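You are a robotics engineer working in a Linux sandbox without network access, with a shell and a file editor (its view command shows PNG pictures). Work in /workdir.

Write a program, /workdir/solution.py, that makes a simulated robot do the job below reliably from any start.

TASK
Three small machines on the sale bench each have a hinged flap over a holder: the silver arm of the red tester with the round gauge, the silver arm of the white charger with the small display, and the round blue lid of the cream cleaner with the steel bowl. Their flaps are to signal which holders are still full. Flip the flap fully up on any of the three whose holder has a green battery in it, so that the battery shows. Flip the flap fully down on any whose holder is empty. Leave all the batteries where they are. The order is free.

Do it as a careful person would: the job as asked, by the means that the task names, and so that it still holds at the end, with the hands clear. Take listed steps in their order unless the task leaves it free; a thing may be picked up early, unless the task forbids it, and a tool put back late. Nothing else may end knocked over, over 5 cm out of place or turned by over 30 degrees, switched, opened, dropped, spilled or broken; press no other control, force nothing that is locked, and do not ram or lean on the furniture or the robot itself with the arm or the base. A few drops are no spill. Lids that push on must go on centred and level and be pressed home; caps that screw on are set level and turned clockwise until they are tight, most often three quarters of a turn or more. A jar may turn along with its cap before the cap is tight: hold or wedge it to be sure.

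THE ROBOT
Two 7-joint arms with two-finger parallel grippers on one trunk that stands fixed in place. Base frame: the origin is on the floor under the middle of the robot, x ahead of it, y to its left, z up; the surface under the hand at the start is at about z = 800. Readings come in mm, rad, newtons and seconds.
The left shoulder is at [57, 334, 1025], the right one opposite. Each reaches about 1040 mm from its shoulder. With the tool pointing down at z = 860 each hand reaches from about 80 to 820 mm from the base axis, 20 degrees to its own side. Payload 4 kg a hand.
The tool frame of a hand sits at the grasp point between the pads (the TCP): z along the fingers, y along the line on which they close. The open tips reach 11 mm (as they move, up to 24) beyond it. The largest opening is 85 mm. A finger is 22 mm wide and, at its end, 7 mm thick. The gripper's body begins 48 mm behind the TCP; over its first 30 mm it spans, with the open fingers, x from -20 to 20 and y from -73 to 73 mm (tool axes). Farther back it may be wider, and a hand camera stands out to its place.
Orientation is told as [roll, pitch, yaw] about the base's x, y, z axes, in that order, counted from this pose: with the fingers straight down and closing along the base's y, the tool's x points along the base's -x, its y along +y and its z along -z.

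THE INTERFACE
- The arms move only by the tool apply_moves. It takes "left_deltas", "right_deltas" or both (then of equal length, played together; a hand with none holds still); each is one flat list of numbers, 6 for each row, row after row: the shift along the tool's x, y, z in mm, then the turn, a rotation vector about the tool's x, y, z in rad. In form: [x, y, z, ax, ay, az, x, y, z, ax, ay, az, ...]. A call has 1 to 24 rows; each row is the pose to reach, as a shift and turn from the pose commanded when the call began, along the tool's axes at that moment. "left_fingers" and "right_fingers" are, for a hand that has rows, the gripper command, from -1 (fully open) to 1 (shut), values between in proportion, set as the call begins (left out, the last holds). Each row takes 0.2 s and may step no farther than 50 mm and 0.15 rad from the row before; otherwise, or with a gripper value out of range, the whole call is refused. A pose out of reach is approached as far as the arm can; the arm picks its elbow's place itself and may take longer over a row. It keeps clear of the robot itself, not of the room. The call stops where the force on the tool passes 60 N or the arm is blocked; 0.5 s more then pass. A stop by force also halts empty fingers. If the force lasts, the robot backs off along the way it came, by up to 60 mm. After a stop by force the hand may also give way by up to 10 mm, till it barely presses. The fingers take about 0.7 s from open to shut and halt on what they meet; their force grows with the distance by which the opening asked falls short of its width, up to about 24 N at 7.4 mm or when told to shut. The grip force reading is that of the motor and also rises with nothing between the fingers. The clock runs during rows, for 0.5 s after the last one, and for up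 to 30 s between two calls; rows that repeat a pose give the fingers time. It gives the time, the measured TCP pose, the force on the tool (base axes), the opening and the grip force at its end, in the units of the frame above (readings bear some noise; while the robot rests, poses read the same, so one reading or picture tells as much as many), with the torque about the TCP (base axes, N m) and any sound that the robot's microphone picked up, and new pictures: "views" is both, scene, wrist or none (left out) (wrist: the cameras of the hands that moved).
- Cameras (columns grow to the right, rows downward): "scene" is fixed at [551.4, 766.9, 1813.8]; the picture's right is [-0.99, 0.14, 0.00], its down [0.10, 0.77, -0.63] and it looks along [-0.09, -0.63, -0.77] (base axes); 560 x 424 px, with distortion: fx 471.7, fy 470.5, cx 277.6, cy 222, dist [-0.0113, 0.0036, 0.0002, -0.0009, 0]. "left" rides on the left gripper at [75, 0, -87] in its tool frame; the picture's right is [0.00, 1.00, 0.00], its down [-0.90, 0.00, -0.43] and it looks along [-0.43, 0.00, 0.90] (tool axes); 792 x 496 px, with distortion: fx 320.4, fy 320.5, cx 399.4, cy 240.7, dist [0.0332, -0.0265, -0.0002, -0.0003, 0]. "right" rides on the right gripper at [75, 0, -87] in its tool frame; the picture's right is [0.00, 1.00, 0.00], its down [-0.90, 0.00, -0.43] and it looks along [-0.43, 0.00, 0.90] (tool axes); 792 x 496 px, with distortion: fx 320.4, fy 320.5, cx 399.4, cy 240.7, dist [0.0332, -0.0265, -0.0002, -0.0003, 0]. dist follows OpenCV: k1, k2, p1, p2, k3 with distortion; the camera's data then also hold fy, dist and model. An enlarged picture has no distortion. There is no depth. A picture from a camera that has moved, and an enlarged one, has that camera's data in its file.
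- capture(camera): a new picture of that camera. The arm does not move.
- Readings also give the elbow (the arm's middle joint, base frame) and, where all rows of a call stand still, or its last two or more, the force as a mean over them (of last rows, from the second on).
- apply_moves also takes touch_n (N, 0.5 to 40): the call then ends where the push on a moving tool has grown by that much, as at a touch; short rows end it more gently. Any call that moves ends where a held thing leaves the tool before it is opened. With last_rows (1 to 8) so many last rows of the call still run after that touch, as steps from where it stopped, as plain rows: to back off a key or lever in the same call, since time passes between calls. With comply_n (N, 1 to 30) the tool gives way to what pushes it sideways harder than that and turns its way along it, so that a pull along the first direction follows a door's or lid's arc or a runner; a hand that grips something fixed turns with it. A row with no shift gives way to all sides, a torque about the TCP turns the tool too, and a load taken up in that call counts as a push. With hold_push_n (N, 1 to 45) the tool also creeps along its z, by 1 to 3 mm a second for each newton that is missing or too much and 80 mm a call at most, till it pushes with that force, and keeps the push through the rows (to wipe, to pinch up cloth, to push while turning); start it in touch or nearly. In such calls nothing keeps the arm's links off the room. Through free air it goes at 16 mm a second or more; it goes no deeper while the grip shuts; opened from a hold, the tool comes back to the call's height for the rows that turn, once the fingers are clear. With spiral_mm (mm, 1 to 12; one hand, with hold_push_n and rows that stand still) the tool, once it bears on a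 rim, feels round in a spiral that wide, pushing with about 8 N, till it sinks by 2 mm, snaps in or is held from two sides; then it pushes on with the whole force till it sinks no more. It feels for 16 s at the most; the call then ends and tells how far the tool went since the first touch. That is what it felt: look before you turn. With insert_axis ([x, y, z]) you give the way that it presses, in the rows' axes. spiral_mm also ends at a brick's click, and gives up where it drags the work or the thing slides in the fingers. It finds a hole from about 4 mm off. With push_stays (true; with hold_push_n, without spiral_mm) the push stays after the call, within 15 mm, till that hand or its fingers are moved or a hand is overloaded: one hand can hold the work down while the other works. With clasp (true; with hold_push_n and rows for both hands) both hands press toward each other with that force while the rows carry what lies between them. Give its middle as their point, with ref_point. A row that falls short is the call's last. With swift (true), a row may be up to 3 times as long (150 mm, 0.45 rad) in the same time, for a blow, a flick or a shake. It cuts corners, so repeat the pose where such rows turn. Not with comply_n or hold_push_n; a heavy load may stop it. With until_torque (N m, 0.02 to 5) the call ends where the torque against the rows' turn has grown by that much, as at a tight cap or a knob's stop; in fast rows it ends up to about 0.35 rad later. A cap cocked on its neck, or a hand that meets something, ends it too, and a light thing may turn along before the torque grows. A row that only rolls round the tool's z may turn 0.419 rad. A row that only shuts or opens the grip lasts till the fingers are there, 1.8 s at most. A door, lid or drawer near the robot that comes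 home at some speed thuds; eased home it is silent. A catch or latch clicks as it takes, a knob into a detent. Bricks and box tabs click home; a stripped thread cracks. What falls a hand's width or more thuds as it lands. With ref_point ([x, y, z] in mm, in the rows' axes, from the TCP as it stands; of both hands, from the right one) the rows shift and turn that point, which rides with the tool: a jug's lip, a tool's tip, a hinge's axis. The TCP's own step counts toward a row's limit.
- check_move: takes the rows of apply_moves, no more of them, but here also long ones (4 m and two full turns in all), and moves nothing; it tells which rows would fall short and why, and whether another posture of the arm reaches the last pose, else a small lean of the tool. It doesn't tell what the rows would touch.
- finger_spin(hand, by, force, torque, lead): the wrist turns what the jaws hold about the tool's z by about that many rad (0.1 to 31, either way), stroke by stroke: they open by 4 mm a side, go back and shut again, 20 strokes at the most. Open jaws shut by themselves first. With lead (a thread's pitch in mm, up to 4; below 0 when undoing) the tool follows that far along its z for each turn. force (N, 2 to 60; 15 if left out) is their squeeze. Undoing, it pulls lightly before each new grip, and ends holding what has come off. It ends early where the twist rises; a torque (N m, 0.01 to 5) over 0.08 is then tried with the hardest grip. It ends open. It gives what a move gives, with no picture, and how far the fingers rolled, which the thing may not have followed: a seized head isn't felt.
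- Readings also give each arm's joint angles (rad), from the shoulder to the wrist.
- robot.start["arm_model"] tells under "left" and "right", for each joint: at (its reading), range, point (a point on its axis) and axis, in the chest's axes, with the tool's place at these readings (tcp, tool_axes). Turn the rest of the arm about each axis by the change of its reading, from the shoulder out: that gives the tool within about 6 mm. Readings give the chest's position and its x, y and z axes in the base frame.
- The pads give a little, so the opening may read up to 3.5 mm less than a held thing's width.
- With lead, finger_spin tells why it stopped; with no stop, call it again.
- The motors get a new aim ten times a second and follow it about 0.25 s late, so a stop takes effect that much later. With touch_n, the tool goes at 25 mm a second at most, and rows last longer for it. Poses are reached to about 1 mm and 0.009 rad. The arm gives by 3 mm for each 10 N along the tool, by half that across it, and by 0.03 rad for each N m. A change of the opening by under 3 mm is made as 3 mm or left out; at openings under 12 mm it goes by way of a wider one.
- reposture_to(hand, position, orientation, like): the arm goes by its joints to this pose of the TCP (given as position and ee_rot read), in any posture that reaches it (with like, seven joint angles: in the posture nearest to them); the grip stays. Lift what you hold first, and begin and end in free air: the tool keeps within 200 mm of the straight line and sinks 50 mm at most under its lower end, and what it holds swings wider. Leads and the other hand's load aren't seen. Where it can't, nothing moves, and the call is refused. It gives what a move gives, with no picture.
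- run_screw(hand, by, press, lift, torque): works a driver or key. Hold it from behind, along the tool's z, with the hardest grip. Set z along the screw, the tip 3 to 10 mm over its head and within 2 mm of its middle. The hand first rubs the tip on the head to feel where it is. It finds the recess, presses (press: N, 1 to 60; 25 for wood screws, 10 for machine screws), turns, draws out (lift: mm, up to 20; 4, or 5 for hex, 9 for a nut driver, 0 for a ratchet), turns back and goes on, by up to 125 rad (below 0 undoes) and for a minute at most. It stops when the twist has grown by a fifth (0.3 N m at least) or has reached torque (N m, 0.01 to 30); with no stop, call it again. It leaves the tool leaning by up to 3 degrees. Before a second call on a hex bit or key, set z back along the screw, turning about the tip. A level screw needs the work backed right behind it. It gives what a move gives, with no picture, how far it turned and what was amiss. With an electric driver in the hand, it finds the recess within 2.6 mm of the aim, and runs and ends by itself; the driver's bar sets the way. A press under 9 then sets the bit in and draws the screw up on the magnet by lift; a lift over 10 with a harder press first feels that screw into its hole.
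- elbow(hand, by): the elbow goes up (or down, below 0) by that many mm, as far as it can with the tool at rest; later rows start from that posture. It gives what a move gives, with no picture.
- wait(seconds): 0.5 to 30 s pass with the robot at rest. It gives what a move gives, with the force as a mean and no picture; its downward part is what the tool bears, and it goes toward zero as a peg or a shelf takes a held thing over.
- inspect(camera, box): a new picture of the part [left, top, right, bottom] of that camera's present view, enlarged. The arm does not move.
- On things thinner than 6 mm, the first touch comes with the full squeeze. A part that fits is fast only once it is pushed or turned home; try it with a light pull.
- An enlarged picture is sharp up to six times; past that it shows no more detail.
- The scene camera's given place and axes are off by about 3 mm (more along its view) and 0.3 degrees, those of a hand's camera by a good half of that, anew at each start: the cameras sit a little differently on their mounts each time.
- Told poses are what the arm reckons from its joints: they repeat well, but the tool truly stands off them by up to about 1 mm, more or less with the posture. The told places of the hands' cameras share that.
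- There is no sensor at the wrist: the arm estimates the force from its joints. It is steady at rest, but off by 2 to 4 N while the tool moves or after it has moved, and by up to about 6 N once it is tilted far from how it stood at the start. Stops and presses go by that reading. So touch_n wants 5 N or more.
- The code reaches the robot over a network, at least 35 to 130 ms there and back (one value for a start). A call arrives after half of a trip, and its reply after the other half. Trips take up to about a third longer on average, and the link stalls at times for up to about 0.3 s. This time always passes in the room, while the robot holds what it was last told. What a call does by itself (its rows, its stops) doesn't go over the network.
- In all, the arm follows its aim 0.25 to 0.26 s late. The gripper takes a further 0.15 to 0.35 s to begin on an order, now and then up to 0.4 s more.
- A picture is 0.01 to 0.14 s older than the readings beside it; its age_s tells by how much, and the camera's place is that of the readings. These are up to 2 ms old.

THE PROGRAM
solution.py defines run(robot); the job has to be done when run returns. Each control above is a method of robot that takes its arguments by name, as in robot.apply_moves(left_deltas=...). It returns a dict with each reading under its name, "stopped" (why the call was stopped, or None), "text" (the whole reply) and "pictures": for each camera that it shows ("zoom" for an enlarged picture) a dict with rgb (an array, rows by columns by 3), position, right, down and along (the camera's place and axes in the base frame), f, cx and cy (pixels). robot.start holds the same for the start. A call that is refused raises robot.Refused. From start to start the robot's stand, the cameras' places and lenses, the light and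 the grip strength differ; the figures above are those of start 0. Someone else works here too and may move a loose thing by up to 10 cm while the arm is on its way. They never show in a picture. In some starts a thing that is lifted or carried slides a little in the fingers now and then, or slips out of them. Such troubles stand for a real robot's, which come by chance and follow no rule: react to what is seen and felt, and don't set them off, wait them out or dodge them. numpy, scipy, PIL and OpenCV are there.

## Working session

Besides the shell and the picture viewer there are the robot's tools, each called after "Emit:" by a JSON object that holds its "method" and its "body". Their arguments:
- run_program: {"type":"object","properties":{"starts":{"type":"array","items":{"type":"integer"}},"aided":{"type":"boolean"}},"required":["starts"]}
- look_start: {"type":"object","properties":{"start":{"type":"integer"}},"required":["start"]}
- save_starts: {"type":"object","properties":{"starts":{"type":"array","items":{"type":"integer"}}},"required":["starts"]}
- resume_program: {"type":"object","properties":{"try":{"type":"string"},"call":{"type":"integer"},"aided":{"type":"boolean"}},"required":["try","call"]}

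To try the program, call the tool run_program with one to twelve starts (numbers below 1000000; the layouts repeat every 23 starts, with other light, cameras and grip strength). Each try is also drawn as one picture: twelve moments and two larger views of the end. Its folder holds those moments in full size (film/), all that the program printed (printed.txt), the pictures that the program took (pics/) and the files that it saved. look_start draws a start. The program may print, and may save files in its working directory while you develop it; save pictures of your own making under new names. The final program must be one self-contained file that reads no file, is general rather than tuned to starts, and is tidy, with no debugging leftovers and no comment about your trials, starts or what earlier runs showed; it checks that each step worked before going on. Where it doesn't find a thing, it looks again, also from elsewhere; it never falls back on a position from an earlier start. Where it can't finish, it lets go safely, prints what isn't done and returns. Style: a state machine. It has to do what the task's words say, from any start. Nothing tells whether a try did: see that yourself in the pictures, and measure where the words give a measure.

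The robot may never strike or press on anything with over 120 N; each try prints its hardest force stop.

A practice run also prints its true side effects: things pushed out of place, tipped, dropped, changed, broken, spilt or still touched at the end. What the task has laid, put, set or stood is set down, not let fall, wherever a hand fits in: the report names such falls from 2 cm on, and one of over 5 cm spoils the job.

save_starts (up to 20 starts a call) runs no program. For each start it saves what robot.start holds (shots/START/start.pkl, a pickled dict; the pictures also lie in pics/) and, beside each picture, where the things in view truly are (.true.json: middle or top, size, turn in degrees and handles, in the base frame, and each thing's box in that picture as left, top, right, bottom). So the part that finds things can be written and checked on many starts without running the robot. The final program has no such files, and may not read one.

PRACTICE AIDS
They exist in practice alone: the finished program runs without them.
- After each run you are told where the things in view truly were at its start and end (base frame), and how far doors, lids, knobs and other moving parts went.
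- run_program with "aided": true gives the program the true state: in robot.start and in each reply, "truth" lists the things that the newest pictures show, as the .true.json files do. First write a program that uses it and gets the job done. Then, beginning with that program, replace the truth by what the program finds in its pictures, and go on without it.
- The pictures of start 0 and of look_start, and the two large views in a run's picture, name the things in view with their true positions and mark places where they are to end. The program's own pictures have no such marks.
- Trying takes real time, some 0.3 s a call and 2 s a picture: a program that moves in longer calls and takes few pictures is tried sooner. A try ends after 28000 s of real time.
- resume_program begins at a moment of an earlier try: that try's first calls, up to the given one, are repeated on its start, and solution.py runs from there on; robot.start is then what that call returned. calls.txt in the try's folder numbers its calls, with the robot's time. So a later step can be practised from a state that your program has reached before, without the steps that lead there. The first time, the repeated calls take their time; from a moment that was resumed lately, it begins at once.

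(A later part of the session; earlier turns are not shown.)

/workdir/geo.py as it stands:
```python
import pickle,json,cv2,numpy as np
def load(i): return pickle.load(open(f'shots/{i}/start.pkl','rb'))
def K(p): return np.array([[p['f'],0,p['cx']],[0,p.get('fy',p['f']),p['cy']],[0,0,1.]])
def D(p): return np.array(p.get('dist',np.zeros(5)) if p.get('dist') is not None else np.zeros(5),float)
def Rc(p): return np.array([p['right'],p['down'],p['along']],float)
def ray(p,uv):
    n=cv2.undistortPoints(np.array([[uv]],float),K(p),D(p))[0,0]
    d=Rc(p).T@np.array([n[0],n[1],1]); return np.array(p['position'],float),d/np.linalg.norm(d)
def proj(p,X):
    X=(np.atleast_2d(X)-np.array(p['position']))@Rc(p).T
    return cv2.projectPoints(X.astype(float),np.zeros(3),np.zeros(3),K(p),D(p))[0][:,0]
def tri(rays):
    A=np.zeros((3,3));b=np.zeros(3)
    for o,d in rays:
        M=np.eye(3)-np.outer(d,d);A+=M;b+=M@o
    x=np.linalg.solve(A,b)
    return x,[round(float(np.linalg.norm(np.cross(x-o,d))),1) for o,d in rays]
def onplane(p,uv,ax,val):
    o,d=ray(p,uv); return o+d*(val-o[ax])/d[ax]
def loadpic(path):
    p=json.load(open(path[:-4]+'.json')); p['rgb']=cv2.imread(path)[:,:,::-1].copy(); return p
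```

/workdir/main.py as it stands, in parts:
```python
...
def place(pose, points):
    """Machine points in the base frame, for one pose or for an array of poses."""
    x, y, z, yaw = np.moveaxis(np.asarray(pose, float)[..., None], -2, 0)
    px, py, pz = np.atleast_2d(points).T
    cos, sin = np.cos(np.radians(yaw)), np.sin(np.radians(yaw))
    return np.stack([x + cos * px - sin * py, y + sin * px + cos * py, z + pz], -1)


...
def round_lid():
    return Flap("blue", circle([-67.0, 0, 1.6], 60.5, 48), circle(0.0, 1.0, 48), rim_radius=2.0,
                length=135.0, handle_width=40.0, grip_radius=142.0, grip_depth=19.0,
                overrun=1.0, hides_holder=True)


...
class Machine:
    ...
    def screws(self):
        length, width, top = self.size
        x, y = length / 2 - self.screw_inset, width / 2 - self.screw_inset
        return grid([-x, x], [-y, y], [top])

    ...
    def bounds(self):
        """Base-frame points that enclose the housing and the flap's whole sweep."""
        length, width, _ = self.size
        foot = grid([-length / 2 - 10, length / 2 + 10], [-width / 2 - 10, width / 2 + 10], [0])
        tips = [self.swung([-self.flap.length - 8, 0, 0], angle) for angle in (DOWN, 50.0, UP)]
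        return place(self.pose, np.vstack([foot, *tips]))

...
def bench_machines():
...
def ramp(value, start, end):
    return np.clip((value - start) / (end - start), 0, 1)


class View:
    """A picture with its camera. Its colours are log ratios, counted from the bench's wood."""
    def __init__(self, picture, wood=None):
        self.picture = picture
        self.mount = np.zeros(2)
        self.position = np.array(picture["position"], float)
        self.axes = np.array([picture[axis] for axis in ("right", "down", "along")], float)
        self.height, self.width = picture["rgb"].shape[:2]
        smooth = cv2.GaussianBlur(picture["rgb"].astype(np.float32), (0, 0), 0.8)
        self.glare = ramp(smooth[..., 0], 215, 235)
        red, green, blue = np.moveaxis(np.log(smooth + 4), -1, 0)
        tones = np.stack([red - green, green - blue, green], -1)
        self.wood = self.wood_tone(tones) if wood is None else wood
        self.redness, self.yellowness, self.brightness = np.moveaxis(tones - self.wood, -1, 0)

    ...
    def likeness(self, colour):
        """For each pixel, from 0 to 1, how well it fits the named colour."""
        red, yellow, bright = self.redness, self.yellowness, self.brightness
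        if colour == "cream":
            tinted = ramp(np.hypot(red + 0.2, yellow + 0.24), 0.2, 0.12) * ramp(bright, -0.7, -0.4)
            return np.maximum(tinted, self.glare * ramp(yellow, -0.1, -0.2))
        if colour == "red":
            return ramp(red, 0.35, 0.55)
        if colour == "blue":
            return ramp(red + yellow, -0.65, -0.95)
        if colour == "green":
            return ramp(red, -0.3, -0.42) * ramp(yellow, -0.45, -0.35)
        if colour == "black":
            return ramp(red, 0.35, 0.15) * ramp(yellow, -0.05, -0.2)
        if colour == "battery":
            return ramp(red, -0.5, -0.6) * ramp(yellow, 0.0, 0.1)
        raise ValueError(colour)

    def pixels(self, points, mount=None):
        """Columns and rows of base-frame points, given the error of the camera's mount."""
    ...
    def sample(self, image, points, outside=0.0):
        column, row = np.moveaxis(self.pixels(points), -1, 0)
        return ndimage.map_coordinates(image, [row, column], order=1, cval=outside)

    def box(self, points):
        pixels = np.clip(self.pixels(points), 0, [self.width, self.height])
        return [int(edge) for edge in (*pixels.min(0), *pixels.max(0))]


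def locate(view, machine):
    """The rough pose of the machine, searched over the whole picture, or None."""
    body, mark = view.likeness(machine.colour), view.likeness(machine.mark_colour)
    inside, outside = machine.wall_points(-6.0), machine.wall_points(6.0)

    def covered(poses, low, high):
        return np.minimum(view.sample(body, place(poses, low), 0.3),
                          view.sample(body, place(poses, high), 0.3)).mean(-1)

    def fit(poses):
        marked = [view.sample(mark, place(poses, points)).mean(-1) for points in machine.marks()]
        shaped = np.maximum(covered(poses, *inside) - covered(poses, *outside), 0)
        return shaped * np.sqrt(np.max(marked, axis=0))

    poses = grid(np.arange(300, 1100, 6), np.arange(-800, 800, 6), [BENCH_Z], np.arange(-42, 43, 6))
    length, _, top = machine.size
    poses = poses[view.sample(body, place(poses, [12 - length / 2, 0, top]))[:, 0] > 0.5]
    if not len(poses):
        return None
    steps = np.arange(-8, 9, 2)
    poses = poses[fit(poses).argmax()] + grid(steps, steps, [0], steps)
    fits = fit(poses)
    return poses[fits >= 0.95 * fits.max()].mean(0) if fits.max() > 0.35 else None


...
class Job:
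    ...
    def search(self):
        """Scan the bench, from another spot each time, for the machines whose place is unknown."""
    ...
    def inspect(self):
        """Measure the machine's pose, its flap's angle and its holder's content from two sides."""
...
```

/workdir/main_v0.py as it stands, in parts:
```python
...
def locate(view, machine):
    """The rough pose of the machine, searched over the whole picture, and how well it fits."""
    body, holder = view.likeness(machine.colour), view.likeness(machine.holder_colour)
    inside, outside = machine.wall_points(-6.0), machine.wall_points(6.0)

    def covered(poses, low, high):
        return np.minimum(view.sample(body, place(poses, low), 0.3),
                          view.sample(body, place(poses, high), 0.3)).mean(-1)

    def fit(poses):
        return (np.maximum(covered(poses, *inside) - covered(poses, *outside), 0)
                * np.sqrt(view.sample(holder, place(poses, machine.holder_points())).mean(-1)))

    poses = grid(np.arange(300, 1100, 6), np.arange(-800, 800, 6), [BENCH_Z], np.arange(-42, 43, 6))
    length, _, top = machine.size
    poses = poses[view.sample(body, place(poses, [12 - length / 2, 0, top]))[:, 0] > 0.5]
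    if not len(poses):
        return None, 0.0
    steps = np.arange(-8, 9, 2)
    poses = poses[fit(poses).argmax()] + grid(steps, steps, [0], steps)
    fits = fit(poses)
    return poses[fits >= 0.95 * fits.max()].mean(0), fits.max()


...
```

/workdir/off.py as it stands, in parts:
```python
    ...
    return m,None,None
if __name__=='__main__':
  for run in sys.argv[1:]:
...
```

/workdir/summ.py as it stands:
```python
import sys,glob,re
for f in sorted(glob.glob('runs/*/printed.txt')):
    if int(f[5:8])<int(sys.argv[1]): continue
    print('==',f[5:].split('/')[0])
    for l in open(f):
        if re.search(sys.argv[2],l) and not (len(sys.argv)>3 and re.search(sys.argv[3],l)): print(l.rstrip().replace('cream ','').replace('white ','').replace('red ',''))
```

Emit:
{"method": "run_program", "body": {"starts": [5,6,7,8]}}

```text
start 5: the program ran to its end; ended at 131 s after 77 calls; force stops 0; side effects: none; picture: runs/012_start5/film.png
truly, at the start (base frame, mm): battery tester contact arm middle [696.0, 170.0, 930.0], turned to 100.0 degrees (shut 0.0, open 100.0); jewelry cleaner lid middle [815.0, -230.0, 975.0], turned to 100.0 degrees (shut 0.0, open 100.0); charger contact arm middle [717.0, -30.0, 910.0], turned to 4.1 degrees (shut 0.0, open 100.0); daylight light bulb middle [485.0, 520.0, 869.0], turned 90.0 degrees; porch light bulb middle [485.0, 600.0, 869.0], turned 90.0 degrees; frosted light bulb middle [485.0, 680.0, 869.0], turned 90.0 degrees; flashlight battery middle [454.0, -46.0, 834.0], turned -95.0 degrees; rhinestone brooch middle [467.0, -218.0, 809.0], turned -86.0 degrees; rhinestone brooch middle [468.0, -150.0, 809.0], turned -86.0 degrees; brooch box middle [495.0, -220.0, 810.0], turned -90.0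 degrees; rhinestone brooch middle [469.0, -282.0, 809.0], turned -97.0 degrees; bulb holder block middle [485.0, 600.0, 820.0], turned -90.0 degrees; flashlight battery middle [452.0, 24.0, 834.0], turned -84.0 degrees; rechargeable battery middle [515.0, 10.0, 834.0], turned 90.0 degrees; ceramic cat figurine middle [475.0, 360.0, 851.0], turned -90.0 degrees; jewelry cleaner start button middle [637.0, -275.0, 827.0], slid to -0.0 (shut 0.0, open 4.0)
truly, at the end (base frame, mm): battery tester contact arm middle [655.0, 168.0, 896.0], turned to 0.0 degrees (shut 0.0, open 100.0); jewelry cleaner lid middle [731.0, -230.0, 904.0], turned to -0.0 degrees (shut 0.0, open 100.0); charger contact arm middle [758.0, -32.0, 942.0], turned to 99.8 degrees (shut 0.0, open 100.0); jade vase middle [475.0, 230.0, 875.0], turned -90.0 degrees; ceramic cat figurine middle [475.0, 360.0, 851.0], turned -90.0 degrees; daylight light bulb middle [485.0, 520.0, 869.0], turned 90.0 degrees; parcel scale middle [305.0, -480.0, 809.0], turned -90.0 degrees; water pitcher middle [545.0, -436.0, 865.0], turned 90.0 degrees; rhinestone brooch middle [469.0, -282.0, 809.0], turned -97.0 degrees; rhinestone brooch middle [467.0, -218.0, 809.0], turned -86.0 degrees; brooch box middle [495.0, -220.0, 810.0], turned -90.0 degrees
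truly, parts that move: battery tester contact arm turns from 0 (shut) to 100 (open) degrees: 100 at the start, -0 to 100 on the way, 0 at the end; jewelry cleaner lid turns from 0 (shut) to 100 (open) degrees: 100 at the start, -0 to 100 on the way, -0 at the end; charger contact arm turns from 0 (shut) to 100 (open) degrees: 4.1 at the start, 4.1 to 100 on the way, 99.8 at the end; jewelry cleaner start button slides from 0 (shut) to 4 (open) mm: -0 at the start, -0 to -0 on the way, -0 at the end; parcel scale tare button slides from 0 (shut) to 2 (open) mm: -0 at the start, -0 to -0 on the way, -0 at the end; cash box lid turns from 0 (shut) to 105 (open) degrees: -0 at the start, -0 to -0 on the way, -0 at the end; gauge needle turns from 0 (shut) to 120 (open) degrees: -0 at the start, -0 to -0 on the way, -0 at the end; battery test button slides from 0 (shut) to 4 (open) mm: -0 at the start, -0 to -0 on the way, -0 at the end
er [ 721. -230.  800.    0.]
  FIT cream cleaner hinge [ 801.6 -230.7  903.4] yaw -0.1 mount [-3.  0.] screws 012013
  ANGLE cream cleaner 99.0 c 0.54 2nd 0.19 bat [0, 0]
  HOVER cream cleaner [124.5 124.4   0.5   0.4]
    mv r 31.1 err [ 0.  -0.3  0.3] F [-2.6, 0.0, -1.6] op 56.4
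    mv r 32.9 err [-0.2 -0.   0.7] F [-2.9, -0.5, -2.0] op 38.4
    mv r 42.7 err [-4.5  0.5 -0.6] F [-11.1, 1.8, 2.5] op 37.5
    mv r 47.5 err [-6.8 -0.1  2.4] F [-17.6, 2.7, 8.6] op 37.5
    mv r 49.8 err [-5.9 -0.1  2.7] F [-2.3, 1.9, 0.7] op 55.7
  locate cream cleaner [ 723. -231.  800.   -1.]
  locate cream cleaner [ 721.8 -229.5  800.     1.5]
  FIT cream cleaner hinge [ 802.4 -230.5  903.3] yaw 0.2 mount [-3.  0.] screws 012013
  ANGLE cream cleaner 0.5 c 0.42 2nd 0.14 bat [0, 0]
The cream cleaner is empty, its flap down.
  locate white charger [704.2   0.2 800.    1.2]
  locate white charger [703.   -3.  800.   -1.5]
  FIT white charger hinge [750.6 -30.7 908.2] yaw -0.0 mount [-3.  0.] screws 0123013
  ANGLE white charger 5.5 c 0.44 2nd 0.11 bat [252, 284]
  HOVER white charger [0.1 0.2 0.2 0.2]
    mv r 70.1 err [-0.2 -0.3 -0.1] F [-2.4, 0.5, 0.0] op 48.3
    mv r 72.2 err [-0.5  0.7  0.4] F [-3.8, 2.1, -0.8] op 31.5
    mv r 77.5 err [-0.1 -1.2  2.2] F [-4.7, -1.6, 1.1] op 31.5
    mv r 82.3 err [ 0.1 -1.4  2.5] F [-5.2, -0.7, 0.3] op 31.5
  locate white charger [703.3   0.2 800.   -1. ]
  locate white charger [704.8   0.3 800.   -1.3]
  FIT white charger hinge [751.9 -32.4 908.2] yaw -1.2 mount [-2.9 -0.1] screws 0123013
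  ANGLE white charger 100.5 c 0.30 2nd 0.08 bat [357, 377]
The white charger is full, its flap up.
  locate red tester [652.7 202.  800.    0.7]
  locate red tester [650.2 198.4 800.    0.4]
  FIT red tester hinge [692.6 169.1 895.8] yaw -0.0 mount [ 2.2 -0. ] screws 012012
  ANGLE red tester 100.0 c 0.54 2nd 0.10 bat [0, 0]
  HOVER red tester [85.5  0.4  0.5  0.6]
    mv l 107.2 err [-0.1 -0.2 -0.8] F [-0.3, 0.2, -1.2] op 48.3
    mv l 109.5 err [-0.2  0.7 -0.2] F [-0.7, 2.3, 0.0] op 31.5
    mv l 114.9 err [-2.3 -0.1 -1. ] F [-2.6, -0.6, 2.9] op 31.5
    mv l 119.8 err [-2.5 -0.2  2.1] F [-4.8, -1.1, 3.4] op 31.5 heard: click
    mv l 122.1 err [-2.5 -0.2  2.1] F [-0.2, 0.2, -0.8] op 48.3
  locate red tester [651.5 198.5 800.   -1. ]
  locate red tester [648.2 198.  800.   -1.1]
  FIT red tester hinge [690.1 166.5 895.8] yaw -1.5 mount [2.5 0.1] screws 01012
  ANGLE red tester 0.5 c 0.33 2nd 0.08 bat [0, 0]
The red tester is empty, its flap down.

start 6: the program ran to its end; ended at 126 s after 77 calls; force stops 0; side effects: none; picture: runs/012_start6/film.png
truly, at the start (base frame, mm): battery tester contact arm middle [696.0, 220.0, 930.0], turned to 100.0 degrees (shut 0.0, open 100.0); jewelry cleaner lid middle [815.0, -180.0, 975.0], turned to 100.0 degrees (shut 0.0, open 100.0); charger contact arm middle [717.0, 20.0, 910.0], turned to 4.1 degrees (shut 0.0, open 100.0); daylight light bulb middle [485.0, 570.0, 869.0], turned 90.0 degrees; porch light bulb middle [485.0, 650.0, 869.0], turned 90.0 degrees; frosted light bulb middle [485.0, 730.0, 869.0], turned 90.0 degrees; rhinestone brooch middle [467.0, -168.0, 809.0], turned -86.0 degrees; rhinestone brooch middle [468.0, -100.0, 809.0], turned -86.0 degrees; flashlight battery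 middle [454.0, 4.0, 834.0], turned -95.0 degrees; rhinestone brooch middle [469.0, -232.0, 809.0], turned -97.0 degrees; brooch box middle [495.0, -170.0, 810.0], turned -90.0 degrees; ceramic cat figurine middle [475.0, 410.0, 851.0], turned -90.0 degrees; bulb holder block middle [485.0, 650.0, 820.0], turned -90.0 degrees; flashlight battery middle [452.0, 74.0, 834.0], turned -84.0 degrees; rechargeable battery middle [515.0, 60.0, 834.0], turned 90.0 degrees; battery box middle [485.0, 70.0, 812.0], turned -90.0 degrees
truly, at the end (base frame, mm): battery tester contact arm middle [656.0, 221.0, 896.0], turned to 0.0 degrees (shut 0.0, open 100.0); jewelry cleaner lid middle [730.0, -179.0, 904.0], turned to -0.0 degrees (shut 0.0, open 100.0); charger contact arm middle [756.0, 20.0, 942.0], turned to 99.6 degrees (shut 0.0, open 100.0); jade vase middle [475.0, 280.0, 875.0], turned -90.0 degrees; ceramic cat figurine middle [475.0, 410.0, 851.0], turned -90.0 degrees; parcel scale middle [305.0, -430.0, 809.0], turned -90.0 degrees; water pitcher middle [545.0, -386.0, 865.0], turned 90.0 degrees; daylight light bulb middle [485.0, 570.0, 869.0], turned 90.0 degrees; parcel scale tare button middle [219.0, -485.0, 819.0], slid to -0.0 (shut 0.0, open 2.0); rhinestone brooch middle [469.0, -232.0, 809.0], turned -97.0 degrees; flashlight battery middle [454.0, 144.0, 834.0], turned -87.0 degrees
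truly, parts that move: battery tester contact arm turns from 0 (shut) to 100 (open) degrees: 100 at the start, -0 to 100 on the way, 0 at the end; jewelry cleaner lid turns from 0 (shut) to 100 (open) degrees: 100 at the start, -0 to 100 on the way, -0 at the end; charger contact arm turns from 0 (shut) to 100 (open) degrees: 4.1 at the start, 4.1 to 99.6 on the way, 99.6 at the end; parcel scale tare button slides from 0 (shut) to 2 (open) mm: -0 at the start, -0 to -0 on the way, -0 at the end; jewelry cleaner start button slides from 0 (shut) to 4 (open) mm: -0 at the start, -0 to -0 on the way, -0 at the end; cash box lid turns from 0 (shut) to 105 (open) degrees: -0 at the start, -0 to -0 on the way, -0 at the end; battery test button slides from 0 (shut) to 4 (open) mm: -0 at the start, -0 to -0 on the way, -0 at the end; gauge needle turns from 0 (shut) to 120 (open) degrees: -0 at the start, -0 to -0 on the way, -0 at the end
ner [ 742.4 -181.6  800.    -1. ]
  locate cream cleaner [ 724.7 -175.3  800.     3.3]
  FIT cream cleaner hinge [ 803.4 -178.7  903.1] yaw 0.1 mount [-1.  -0.2] screws 012013
  ANGLE cream cleaner 99.5 c 0.57 2nd 0.20 bat [0, 0]
  HOVER cream cleaner [124.1 124.3   0.2   0.4]
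    mv r 28.6 err [-0.   0.3  0.1] F [-2.3, 1.1, -2.0] op 56.0
    mv r 30.3 err [-0.  -1.5  0.6] F [-0.9, -1.7, 0.5] op 38.9
    mv r 40.0 err [-1.9 -1.5 -1.1] F [-5.1, -3.9, -0.4] op 38.9
    mv r 44.8 err [-1.6 -1.   4.5] F [-7.7, -3.5, 7.9] op 38.9
    mv r 47.4 err [-1.6 -1.   4.6] F [-1.8, 0.9, -1.5] op 56.0
  locate cream cleaner [ 743.  -179.5  800.    -0.5]
  locate cream cleaner [ 725.  -177.8  800.     1.2]
  FIT cream cleaner hinge [ 803.8 -178.4  903.2] yaw -0.1 mount [-1.3 -0.3] screws 012013
  ANGLE cream cleaner 0.0 c 0.47 2nd 0.16 bat [0, 0]
The cream cleaner is empty, its flap down.
  locate white charger [705.2  52.  800.   -0.4]
  locate white charger [704.7  52.9 800.    1. ]
  FIT white charger hinge [751.6  22.6 908.2] yaw 0.1 mount [-2.4  0. ] screws 0130123
  ANGLE white charger 5.0 c 0.43 2nd 0.10 bat [293, 249]
  HOVER white charger [0.2 0.4 0.2 0.4]
    mv l 70.4 err [ 0.4  0.1 -0.3] F [-1.2, 3.0, 2.0] op 48.4
    mv l 72.1 err [ 0.2 -1.9  0.2] F [-0.5, 0.4, 1.6] op 31.7
    mv l 77.3 err [-0.9 -1.9  1.7] F [-2.5, 0.0, 2.3] op 31.7
    mv l 82.1 err [-1.  -1.8  2.2] F [-3.1, 1.2, 3.7] op 31.7
  locate white charger [703.1  54.3 800.   -0.7]
  locate white charger [703.6  54.4 800.   -0.4]
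  FIT white charger hinge [751.2  23.  908.2] yaw -0.2 mount [-2.5  0.1] screws 0130123
  ANGLE white charger 99.5 c 0.26 2nd 0.07 bat [366, 348]
The white charger is full, its flap up.
  locate red tester [652.  254.7 800.    0.7]
  locate red tester [650.6 253.8 800.    1. ]
  FIT red tester hinge [691.2 222.3 896.2] yaw -0.0 mount [-2.8 -0.1] screws 012012
  ANGLE red tester 100.5 c 0.55 2nd 0.09 bat [0, 0]
  HOVER red tester [85.8  0.1  0.2  0.1]
    mv l 103.3 err [ 0.3 -0.7  0.2] F [-0.4, 3.9, 1.4] op 48.4
    mv l 105.2 err [ 0.2 -0.7  0.5] F [-1.5, 1.5, 2.0] op 31.7
    mv l 110.6 err [-1.1 -0.8  0. ] F [-4.3, -0.4, 4.7] op 31.7
    mv l 115.3 err [-1.2 -0.5  1.2] F [-5.6, 1.5, 5.8] op 31.7 heard: click
  locate red tester [652.  252.7 800.   -0.7]
  locate red tester [650.3 254.  800.   -0.7]
  FIT red tester hinge [690.2 223.  896.2] yaw -0.6 mount [-2.6  0.1] screws 01012
  ANGLE red tester 1.0 c 0.34 2nd 0.09 bat [0, 0]
The red tester is empty, its flap down.

start 7: the program ran to its end; ended at 124 s after 77 calls; force stops 0; side effects: none; picture: runs/012_start7/film.png
truly, at the start (base frame, mm): battery tester contact arm middle [746.0, 170.0, 930.0], turned to 100.0 degrees (shut 0.0, open 100.0); jewelry cleaner lid middle [865.0, -230.0, 975.0], turned to 100.0 degrees (shut 0.0, open 100.0); charger contact arm middle [767.0, -30.0, 910.0], turned to 4.1 degrees (shut 0.0, open 100.0); jade vase middle [525.0, 230.0, 875.0], turned -90.0 degrees; flashlight battery middle [504.0, 94.0, 834.0], turned -87.0 degrees; ceramic cat figurine middle [525.0, 360.0, 851.0], turned -90.0 degrees; flashlight battery middle [502.0, 24.0, 834.0], turned -84.0 degrees; rechargeable battery middle [565.0, 10.0, 834.0], turned 90.0 degrees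; battery test button middle [659.0, 235.0, 835.0], slid to -0.0 (shut 0.0, open 4.0); flashlight battery middle [504.0, -46.0, 834.0], turned -95.0 degrees; battery box middle [535.0, 20.0, 812.0], turned -90.0 degrees; rhinestone brooch middle [518.0, -150.0, 809.0], turned -86.0 degrees; rhinestone brooch middle [517.0, -218.0, 809.0], turned -86.0 degrees; battery tester middle [695.0, 200.0, 847.0], turned -90.0 degrees; brooch box middle [545.0, -220.0, 810.0], turned -90.0 degrees; rhinestone brooch middle [519.0, -282.0, 809.0], turned -97.0 degrees
truly, at the end (base frame, mm): battery tester contact arm middle [705.0, 170.0, 896.0], turned to 0.0 degrees (shut 0.0, open 100.0); jewelry cleaner lid middle [780.0, -230.0, 904.0], turned to -0.0 degrees (shut 0.0, open 100.0); charger contact arm middle [809.0, -29.0, 942.0], turned to 100.0 degrees (shut 0.0, open 100.0); jade vase middle [525.0, 230.0, 875.0], turned -90.0 degrees; parcel scale middle [355.0, -480.0, 809.0], turned -90.0 degrees; ceramic cat figurine middle [525.0, 360.0, 851.0], turned -90.0 degrees; daylight light bulb middle [535.0, 520.0, 869.0], turned 90.0 degrees; parcel scale tare button middle [269.0, -535.0, 819.0], slid to -0.0 (shut 0.0, open 2.0); rhinestone brooch middle [519.0, -282.0, 809.0], turned -97.0 degrees; water pitcher middle [595.0, -436.0, 865.0], turned 90.0 degrees
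truly, parts that move: battery tester contact arm turns from 0 (shut) to 100 (open) degrees: 100 at the start, -0 to 100 on the way, 0 at the end; jewelry cleaner lid turns from 0 (shut) to 100 (open) degrees: 100 at the start, -0 to 100 on the way, -0 at the end; charger contact arm turns from 0 (shut) to 100 (open) degrees: 4.1 at the start, 4.1 to 100 on the way, 100 at the end; battery test button slides from 0 (shut) to 4 (open) mm: -0 at the start, -0 to -0 on the way, -0 at the end; parcel scale tare button slides from 0 (shut) to 2 (open) mm: -0 at the start, -0 to -0 on the way, -0 at the end; jewelry cleaner start button slides from 0 (shut) to 4 (open) mm: -0 at the start, -0 to -0 on the way, -0 at the end; cash box lid turns from 0 (shut) to 105 (open) degrees: -0 at the start, -0 to -0 on the way, -0 at the end; gauge needle turns from 0 (shut) to 120 (open) degrees: -0 at the start, -0 to -0 on the way, -0 at the end
er [ 773.1 -225.1  800.     2. ]
  FIT cream cleaner hinge [ 854.5 -228.6  902.9] yaw 0.1 mount [-0.1  0.2] screws 012013
  ANGLE cream cleaner 99.5 c 0.57 2nd 0.19 bat [0, 0]
  HOVER cream cleaner [123.2 123.4   1.2   1.3]
    mv r 28.8 err [-0.4 -0.5 -0.8] F [-1.2, 0.8, 3.3] op 56.0
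    mv r 30.6 err [-0.8 -1.9 -0.9] F [-2.1, -0.8, 2.5] op 38.8
    mv r 40.2 err [-0.9 -0.9  0.3] F [-0.3, -2.5, 4.0] op 38.8
    mv r 45.0 err [-0.9 -0.6  5.4] F [-2.0, -0.2, 11.7] op 38.8
    mv r 47.6 err [-0.9 -0.6  5.4] F [-0.6, 1.0, 3.1] op 56.0
  locate cream cleaner [ 775.3 -230.4  800.    -1.8]
  locate cream cleaner [ 793.2 -226.   800.     1.2]
  FIT cream cleaner hinge [ 854.2 -228.7  902.9] yaw -0.1 mount [0.1 0.1] screws 012013
  ANGLE cream cleaner 0.0 c 0.50 2nd 0.18 bat [0, 0]
The cream cleaner is empty, its flap down.
  locate white charger [759.6   0.  800.   -0.8]
  locate white charger [755.   -0.8 800.   -2.5]
  FIT white charger hinge [802.6 -28.2 908. ] yaw 0.1 mount [-0.6  0.2] screws 0123013
  ANGLE white charger 5.0 c 0.44 2nd 0.09 bat [247, 277]
  HOVER white charger [0.3 0.8 0.6 0.7]
    mv r 65.4 err [-0.8 -0.8 -0.2] F [0.3, 1.2, 2.9] op 48.1
    mv r 67.1 err [-1.  -1.4 -0. ] F [-1.8, -2.3, 2.5] op 31.5
    mv r 72.3 err [-0.9 -0.4  1.7] F [-3.3, -1.5, 2.9] op 31.5
    mv r 77.0 err [-1.1 -0.6  1.8] F [-3.5, -0.8, 1.8] op 31.5
  locate white charger [757.8   3.  800.   -0.8]
  locate white charger [756.9   0.  800.   -2.6]
  FIT white charger hinge [804.9 -27.4 908. ] yaw 0.3 mount [-0.5  0.1] screws 0123013
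  ANGLE white charger 100.5 c 0.29 2nd 0.13 bat [350, 370]
The white charger is full, its flap up.
  locate red tester [700.  203.5 800.    0. ]
  locate red tester [696.3 202.  800.    0.6]
  FIT red tester hinge [739.8 171.5 895.9] yaw -0.0 mount [1.4 0.1] screws 012012
  ANGLE red tester 100.5 c 0.55 2nd 0.09 bat [0, 0]
  HOVER red tester [86.   0.4  0.4  0.5]
    mv l 102.1 err [0.4 0.3 0.2] F [-1.7, 2.4, -1.5] op 48.5
    mv l 103.8 err [ 0.1 -0.6 -0. ] F [-0.5, 0.3, -1.7] op 31.5
    mv l 109.2 err [-1.2 -0.3 -0. ] F [-2.8, -0.4, 0.1] op 31.5
    mv l 113.9 err [-1.1 -0.2  2. ] F [-4.5, -0.5, 3.6] op 31.5 heard: click
    mv l 116.1 err [-1.1 -0.2  2. ] F [-1.0, 0.7, -1.3] op 48.5
  locate red tester [699.  201.8 800.   -2.4]
  locate red tester [695. 202. 800.  -1.]
  FIT red tester hinge [737.8 171.6 895.9] yaw -1.2 mount [1.5 0.1] screws 01012
  ANGLE red tester 1.5 c 0.29 2nd 0.08 bat [0, 0]
The red tester is empty, its flap down.

start 8: the program ran to its end; ended at 134 s after 77 calls; force stops 0; side effects: none; picture: runs/012_start8/film.png
truly, at the start (base frame, mm): battery tester contact arm middle [696.0, 170.0, 930.0], turned to 100.0 degrees (shut 0.0, open 100.0); jewelry cleaner lid middle [815.0, -230.0, 975.0], turned to 100.0 degrees (shut 0.0, open 100.0); charger contact arm middle [717.0, -30.0, 910.0], turned to 4.1 degrees (shut 0.0, open 100.0); jade vase middle [475.0, 230.0, 875.0], turned -90.0 degrees; flashlight battery middle [454.0, 94.0, 834.0], turned -87.0 degrees; flashlight battery middle [452.0, 24.0, 834.0], turned -84.0 degrees; rechargeable battery middle [515.0, 10.0, 834.0], turned 90.0 degrees; flashlight battery middle [454.0, -46.0, 834.0], turned -95.0 degrees; battery box middle [485.0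, 20.0, 812.0], turned -90.0 degrees; ceramic cat figurine middle [475.0, 360.0, 851.0], turned -90.0 degrees; rhinestone brooch middle [468.0, -150.0, 809.0], turned -86.0 degrees; rhinestone brooch middle [467.0, -218.0, 809.0], turned -86.0 degrees; battery test button middle [609.0, 235.0, 835.0], slid to -0.0 (shut 0.0, open 4.0); brooch box middle [495.0, -220.0, 810.0], turned -90.0 degrees; rhinestone brooch middle [469.0, -282.0, 809.0], turned -97.0 degrees
truly, at the end (base frame, mm): battery tester contact arm middle [656.0, 170.0, 896.0], turned to -0.0 degrees (shut 0.0, open 100.0); jewelry cleaner lid middle [730.0, -230.0, 904.0], turned to -0.0 degrees (shut 0.0, open 100.0); charger contact arm middle [759.0, -32.0, 942.0], turned to 100.0 degrees (shut 0.0, open 100.0); jade vase middle [475.0, 230.0, 875.0], turned -90.0 degrees; ceramic cat figurine middle [475.0, 360.0, 851.0], turned -90.0 degrees; daylight light bulb middle [485.0, 520.0, 869.0], turned 90.0 degrees; parcel scale middle [305.0, -480.0, 809.0], turned -90.0 degrees; water pitcher middle [545.0, -436.0, 865.0], turned 90.0 degrees; rhinestone brooch middle [469.0, -282.0, 809.0], turned -97.0 degrees; porch light bulb middle [485.0, 600.0, 869.0], turned 90.0 degrees; rhinestone brooch middle [467.0, -218.0, 809.0], turned -86.0 degrees; parcel scale tare button middle [219.0, -535.0, 819.0], slid to -0.0 (shut 0.0, open 2.0); brooch box middle [495.0, -220.0, 810.0], turned -90.0 degrees
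truly, parts that move: battery tester contact arm turns from 0 (shut) to 100 (open) degrees: 100 at the start, -0 to 100 on the way, -0 at the end; jewelry cleaner lid turns from 0 (shut) to 100 (open) degrees: 100 at the start, -0 to 100 on the way, -0 at the end; charger contact arm turns from 0 (shut) to 100 (open) degrees: 4.1 at the start, 4.1 to 100 on the way, 100 at the end; battery test button slides from 0 (shut) to 4 (open) mm: -0 at the start, -0 to -0 on the way, -0 at the end; parcel scale tare button slides from 0 (shut) to 2 (open) mm: -0 at the start, -0 to -0 on the way, -0 at the end; jewelry cleaner start button slides from 0 (shut) to 4 (open) mm: -0 at the start, -0 to -0 on the way, -0 at the end; cash box lid turns from 0 (shut) to 105 (open) degrees: -0 at the start, -0 to -0 on the way, -0 at the end; gauge needle turns from 0 (shut) to 120 (open) degrees: -0 at the start, -0 to -0 on the way, -0 at the end
-233.2  800.    -3.2]
  locate cream cleaner [ 723.2 -230.4  800.     3.2]
  FIT cream cleaner hinge [ 805.  -231.9  903.7] yaw 0.1 mount [-6.   0.1] screws 012013
  ANGLE cream cleaner 99.0 c 0.56 2nd 0.20 bat [0, 0]
  HOVER cream cleaner [123.9 124.2   0.6   1.3]
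    mv r 32.8 err [-0.2  0.6 -0.2] F [-1.3, -1.9, -1.1] op 55.9
    mv r 34.6 err [-0.2  0.9 -0. ] F [-0.6, -1.4, -1.4] op 38.8
    mv r 44.3 err [-2.9  1.6 -1. ] F [-5.2, 1.0, 0.8] op 38.8
    mv r 49.1 err [-3.1  1.4  4.4] F [-7.8, 1.1, 7.7] op 38.8
    mv r 51.8 err [-3.1  1.4  4.4] F [-0.6, -1.5, -0.8] op 55.5
  locate cream cleaner [ 725. -232.  800.   -2.]
  locate cream cleaner [ 724.4 -231.6  800.     1.3]
  FIT cream cleaner hinge [ 805.4 -232.5  903.5] yaw -0.2 mount [-5.6 -0.1] screws 012013
  ANGLE cream cleaner 0.0 c 0.49 2nd 0.17 bat [0, 0]
The cream cleaner is empty, its flap down.
  locate white charger [707.3   0.6 800.    0.4]
  locate white charger [706.2  -3.  800.   -1.5]
  FIT white charger hinge [754.  -31.9 908.5] yaw 0.1 mount [-5.6  0. ] screws 0123013
  ANGLE white charger 5.0 c 0.45 2nd 0.11 bat [258, 286]
  HOVER white charger [ 0.2 85.3  0.4  0.7]
    mv r 72.5 err [-0.1  0.3 -0.1] F [0.0, -1.3, -0.6] op 48.3
    mv r 74.5 err [-0.6  1.9  0.2] F [-1.1, -0.2, 0.5] op 31.5
    mv r 79.7 err [-0.3 -0.   1.5] F [-3.0, -4.9, -1.2] op 31.5
    mv r 84.5 err [-0.3 -0.3  1.5] F [-2.9, -4.4, -1.2] op 31.5
  locate white charger [707.5  -0.5 800.   -0.2]
  locate white charger [708.9  -3.7 800.   -0.2]
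  FIT white charger hinge [756.8 -33.7 908.4] yaw -0.0 mount [-5.3 -0. ] screws 0123013
  ANGLE white charger 100.0 c 0.23 2nd 0.11 bat [335, 379]
The white charger is full, its flap up.
  locate red tester [650.  203.3 800.   -0.7]
  locate red tester [648.4 202.8 800.    1.2]
  FIT red tester hinge [689.9 170.9 896.3] yaw -0.0 mount [-3.6  0.1] screws 012012
  ANGLE red tester 100.0 c 0.54 2nd 0.09 bat [0, 0]
  HOVER red tester [85.7  0.3  0.3  0.3]
    mv l 109.6 err [ 0.5 -0.7  0.4] F [-2.7, 0.0, -0.5] op 48.3
    mv l 111.6 err [ 0.5 -0.9  0.8] F [-2.3, -2.1, -0.5] op 31.5
    mv l 117.0 err [-0.7 -0.4  1. ] F [-4.2, -0.6, -1.8] op 31.5
    mv l 121.8 err [-0.6 -0.4  3.1] F [-4.7, -0.8, 0.2] op 31.5 heard: click
  locate red tester [649.5 202.5 800.   -1. ]
  locate red tester [647.6 204.5 800.    0.9]
  FIT red tester hinge [688.5 170.9 896.3] yaw -0.9 mount [-3.7  0. ] screws 01012
  ANGLE red tester 1.0 c 0.34 2nd 0.10 bat [0, 0]
The red tester is empty, its flap down.
```

```bash
cd /workdir && ls runs && python3 summ.py 12 'FIT|ANGLE|heard|^[A-Z]+:' | head -80
```

```text
003_start0
004_start0
005_start0
006_start0
007_start0
008_start1
009_start3
010_start2
011_start4
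012_start5
012_start6
012_start7
012_start8
== 012_start5
  FIT cleaner hinge [ 801.6 -230.7  903.4] yaw -0.1 mount [-3.  0.] screws 012013
  ANGLE cleaner 99.0 c 0.54 2nd 0.19 bat [0, 0]
  FIT cleaner hinge [ 802.4 -230.5  903.3] yaw 0.2 mount [-3.  0.] screws 012013
  ANGLE cleaner 0.5 c 0.42 2nd 0.14 bat [0, 0]
  FIT charger hinge [750.6 -30.7 908.2] yaw -0.0 mount [-3.  0.] screws 0123013
  ANGLE charger 5.5 c 0.44 2nd 0.11 bat [252, 284]
  FIT charger hinge [751.9 -32.4 908.2] yaw -1.2 mount [-2.9 -0.1] screws 0123013
  ANGLE charger 100.5 c 0.30 2nd 0.08 bat [357, 377]
  FIT tester hinge [692.6 169.1 895.8] yaw -0.0 mount [ 2.2 -0. ] screws 012012
  ANGLE tester 100.0 c 0.54 2nd 0.10 bat [0, 0]
    mv l 119.8 err [-2.5 -0.2  2.1] F [-4.8, -1.1, 3.4] op 31.5 heard: click
  FIT tester hinge [690.1 166.5 895.8] yaw -1.5 mount [2.5 0.1] screws 01012
  ANGLE tester 0.5 c 0.33 2nd 0.08 bat [0, 0]
== 012_start6
  FIT cleaner hinge [ 803.4 -178.7  903.1] yaw 0.1 mount [-1.  -0.2] screws 012013
  ANGLE cleaner 99.5 c 0.57 2nd 0.20 bat [0, 0]
  FIT cleaner hinge [ 803.8 -178.4  903.2] yaw -0.1 mount [-1.3 -0.3] screws 012013
  ANGLE cleaner 0.0 c 0.47 2nd 0.16 bat [0, 0]
  FIT charger hinge [751.6  22.6 908.2] yaw 0.1 mount [-2.4  0. ] screws 0130123
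  ANGLE charger 5.0 c 0.43 2nd 0.10 bat [293, 249]
  FIT charger hinge [751.2  23.  908.2] yaw -0.2 mount [-2.5  0.1] screws 0130123
  ANGLE charger 99.5 c 0.26 2nd 0.07 bat [366, 348]
  FIT tester hinge [691.2 222.3 896.2] yaw -0.0 mount [-2.8 -0.1] screws 012012
  ANGLE tester 100.5 c 0.55 2nd 0.09 bat [0, 0]
    mv l 115.3 err [-1.2 -0.5  1.2] F [-5.6, 1.5, 5.8] op 31.7 heard: click
  FIT tester hinge [690.2 223.  896.2] yaw -0.6 mount [-2.6  0.1] screws 01012
  ANGLE tester 1.0 c 0.34 2nd 0.09 bat [0, 0]
== 012_start7
  FIT cleaner hinge [ 854.5 -228.6  902.9] yaw 0.1 mount [-0.1  0.2] screws 012013
  ANGLE cleaner 99.5 c 0.57 2nd 0.19 bat [0, 0]
  FIT cleaner hinge [ 854.2 -228.7  902.9] yaw -0.1 mount [0.1 0.1] screws 012013
  ANGLE cleaner 0.0 c 0.50 2nd 0.18 bat [0, 0]
  FIT charger hinge [802.6 -28.2 908. ] yaw 0.1 mount [-0.6  0.2] screws 0123013
  ANGLE charger 5.0 c 0.44 2nd 0.09 bat [247, 277]
  FIT charger hinge [804.9 -27.4 908. ] yaw 0.3 mount [-0.5  0.1] screws 0123013
  ANGLE charger 100.5 c 0.29 2nd 0.13 bat [350, 370]
  FIT tester hinge [739.8 171.5 895.9] yaw -0.0 mount [1.4 0.1] screws 012012
  ANGLE tester 100.5 c 0.55 2nd 0.09 bat [0, 0]
    mv l 113.9 err [-1.1 -0.2  2. ] F [-4.5, -0.5, 3.6] op 31.5 heard: click
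  FIT tester hinge [737.8 171.6 895.9] yaw -1.2 mount [1.5 0.1] screws 01012
  ANGLE tester 1.5 c 0.29 2nd 0.08 bat [0, 0]
== 012_start8
  FIT cleaner hinge [ 805.  -231.9  903.7] yaw 0.1 mount [-6.   0.1] screws 012013
  ANGLE cleaner 99.0 c 0.56 2nd 0.20 bat [0, 0]
  FIT cleaner hinge [ 805.4 -232.5  903.5] yaw -0.2 mount [-5.6 -0.1] screws 012013
  ANGLE cleaner 0.0 c 0.49 2nd 0.17 bat [0, 0]
  FIT charger hinge [754.  -31.9 908.5] yaw 0.1 mount [-5.6  0. ] screws 0123013
  ANGLE charger 5.0 c 0.45 2nd 0.11 bat [258, 286]
  FIT charger hinge [756.8 -33.7 908.4] yaw -0.0 mount [-5.3 -0. ] screws 0123013
  ANGLE charger 100.0 c 0.23 2nd 0.11 bat [335, 379]
  FIT tester hinge [689.9 170.9 896.3] yaw -0.0 mount [-3.6  0.1] screws 012012
  ANGLE tester 100.0 c 0.54 2nd 0.09 bat [0, 0]
    mv l 121.8 err [-0.6 -0.4  3.1] F [-4.7, -0.8, 0.2] op 31.5 heard: click
  FIT tester hinge [688.5 170.9 896.3] yaw -0.9 mount [-3.7  0. ] screws 01012
  ANGLE tester 1.0 c 0.34 2nd 0.10 bat [0, 0]
```

View /workdir/runs/012_start6/film.png

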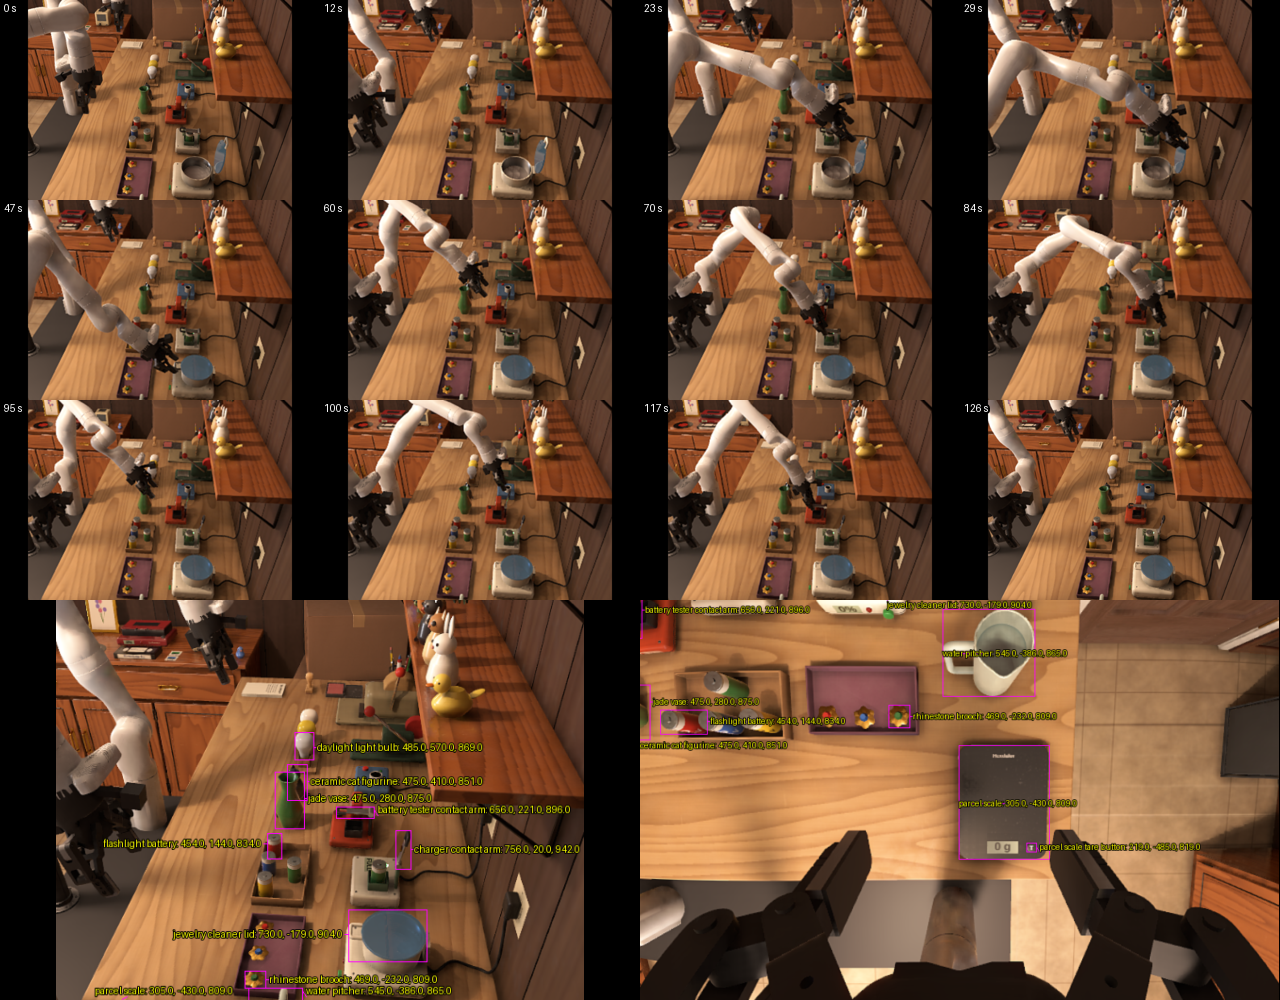

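```bash
cd /workdir && cat > t2.py <<'E'
import glob,cv2,numpy as np
from geo import loadpic
import main as S
ims=[]
for run,n,pose in (('012_start6',1,[725,-180,800,0]),('012_start7',5,[775,-230,800,0])):
    fs=sorted(f for f in glob.glob(f'runs/{run}/pics/*_right.png') if '000_' not in f)
    p=loadpic(fs[n]);v=S.View(p);m=S.bench_machines()[0];m.pose=np.array(pose,float);print(fs[n],S.locate(v,m))
    b=v.box(m.bounds());cx,cy=(b[0]+b[2])//2,b[3]-90
    sl=np.s_[max(cy-110,0):max(cy-110,0)+220,cx-130:cx+130]
    L=(v.likeness('cream')*255).astype(np.uint8)
    ims+=[cv2.resize(i[sl],None,fx=1.5,fy=1.5) for i in (p['rgb'][:,:,::-1],np.dstack([L]*3))]
    for x in range(-50,-84,-4):
        X=S.place(m.pose,[x,30,50 if x>-66 else 50-(-66-x)*2]);u=v.pixels(X)[0].astype(int)
        print(x,p['rgb'][u[1],u[0]],*[round(float(v.sample(i,X)[0]),2) for i in (v.redness,v.yellowness,v.brightness,v.likeness('cream'))])
cv2.imwrite('v/a.png',np.hstack(ims))
E
python3 t2.py
```

```text
runs/012_start6/pics/011_right.png [ 742.4 -181.6  800.    -1. ]
-50 [182 154 119] -0.25 -0.25 0.89 1.0
-54 [181 157 120] -0.27 -0.25 0.91 1.0
-58 [186 165 128] -0.28 -0.25 0.95 1.0
-62 [188 167 131] -0.3 -0.26 0.97 1.0
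-66 [188 172 137] -0.34 -0.31 1.02 0.52
-70 [193 192 173] -0.4 -0.41 1.09 0.0
-74 [192 191 176] -0.4 -0.4 1.09 0.0
-78 [119  97  59] -0.25 -0.15 0.65 1.0
-82 [107  71  38] -0.03 0.05 0.18 0.0
runs/012_start7/pics/036_right.png [ 793.2 -226.   800.     1.2]
-50 [203 190 162] -0.25 -0.27 0.74 1.0
-54 [212 201 172] -0.26 -0.28 0.79 1.0
-58 [216 206 176] -0.27 -0.28 0.81 1.0
-62 [216 206 178] -0.28 -0.28 0.82 1.0
-66 [221 222 197] -0.32 -0.32 0.88 0.75
-70 [224 240 233] -0.38 -0.39 0.96 0.46
-74 [224 235 220] -0.35 -0.35 0.93 0.42
-78 [169 157 120] -0.22 -0.16 0.5 1.0
-82 [126  94  62] -0.02 -0.03 0.03 0.0
```

View /workdir/v/a.png

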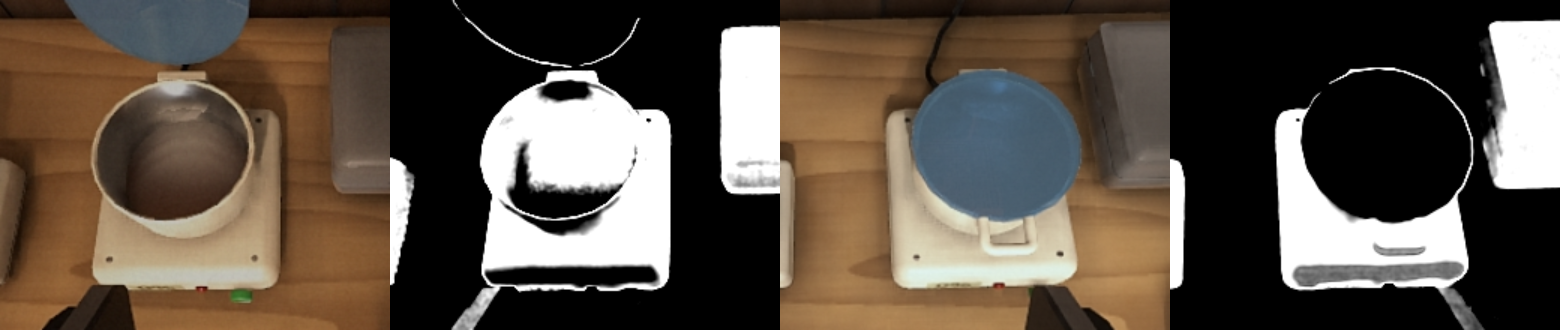

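```bash
cd /workdir && python3 - <<'E'
s=open('main.py').read()
s=s.replace('''            return np.maximum(tinted, self.glare * ramp(yellow, -0.1, -0.2))
''','''            washed_out = ramp(bright + red, -0.05, 0.05) * ramp(yellow, -0.1, -0.2)
            return np.maximum(tinted, washed_out)
''').replace('''        self.glare = ramp(smooth[..., 0], 215, 235)
''','')
s=s.replace('grip_radius=142.0, grip_depth=19.0','grip_radius=142.0, grip_depth=16.0').replace('overrun=1.0,','overrun=0.5,')
open('main.py','w').write(s)
E
cat > loc.py <<'E'
# rough locate on all wide pictures of the given runs, against the layout's truth
import sys,glob,re,numpy as np,inspect
from multiprocessing import Pool
from geo import loadpic
import main as S
np.set_printoptions(precision=0,suppress=True,linewidth=200)
exec(inspect.getsource(S.locate).replace('def locate','def locate2').replace('return None\n','return None,0\n').replace('if fits.max() > 0.35 else None',', fits.max()'),S.__dict__)
def one(a):
    f,off=a;v=S.View(loadpic(f));o=[]
    for m,c in zip(S.bench_machines(),((725,-180),(705,50),(645,250))):
        tp=np.r_[np.add(c,off),800,0];p,s=S.locate2(v,m)
        u=v.pixels(S.place(tp,m.screws()));vis=(u>10).all() and (u[:,0]<782).all() and (u[:,1]<290).all()
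        near=abs(v.position[1]-tp[1])<125 and v.position[0]>tp[0]-200 or v.position[2]>1280
        o.append((f,m.name,bool(vis and near),None if p is None else p-tp,s))
    return o
if __name__=='__main__':
    J=[]
    for d in sorted(glob.glob('runs/*')):
        if int(d[5:8])<int(sys.argv[1]): continue
        h=[float(x) for x in re.search(r'FIT cream cleaner hinge \[\s*(\S+)\s+(\S+)',open(d+'/printed.txt').read()).groups()]
        off=np.round((np.array(h)-[802,-180])/50)*50
        J+=[(f,off) for f in sorted(glob.glob(d+'/pics/*.png')) if re.search('left|right',f) and '000_' not in f]
    R=[r for o in Pool().map(one,J) for r in o]
    for n in ('cream cleaner','white charger','red tester'):
        G=[r for r in R if r[1]==n and r[2]];E=np.array([r[3] for r in G if r[3] is not None])
        print(n,len(G),'err min',E.min(0),'max',E.max(0),'score',np.round(np.percentile([r[4] for r in G],[0,10,50]),2).tolist())
        for r in G:
            if r[3] is None or abs(r[3]).max()>14 or r[4]<.5: print('   weak',r[0],r[3],round(r[4],2))
        W=[r for r in R if r[1]==n and r[3] is not None and abs(r[3][:2]).max()>30 and r[4]>.25]
        for r in sorted(W,key=lambda r:-r[4])[:4]: print('   false',r[0],r[2],r[3],round(r[4],2))
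E
nproc; time python3 loc.py 11
```

```text
2
cream cleaner 35 err min [-7. -3.  0. -3.] max [5. 5. 0. 4.] score [0.76, 0.83, 0.85]
   false runs/011_start4/pics/019_right.png False [32.  0.  0.  0.] 0.75
   false runs/012_start6/pics/019_right.png False [36.  1.  0.  1.] 0.63
   false runs/012_start7/pics/019_right.png False [36.  2.  0.  0.] 0.59
   false runs/012_start8/pics/019_right.png False [46. -8.  0. 28.] 0.45
white charger 42 err min [-3. -4.  0. -3.] max [5. 4. 0. 2.] score [0.57, 0.6, 0.73]
red tester 25 err min [ 0. -2.  0. -2.] max [9. 6. 0. 2.] score [0.62, 0.67, 0.79]
   false runs/012_start8/pics/077_left.png False [53. -0.  0. -8.] 0.32
   false runs/012_start5/pics/076_left.png False [55. -4.  0. -9.] 0.28
   false runs/011_start4/pics/076_left.png False [39.  1.  0. -1.] 0.28
   false runs/012_start6/pics/077_left.png False [48.  2.  0. -8.] 0.27
real	0m45.215s
user	1m18.852s
sys	0m6.986s
```

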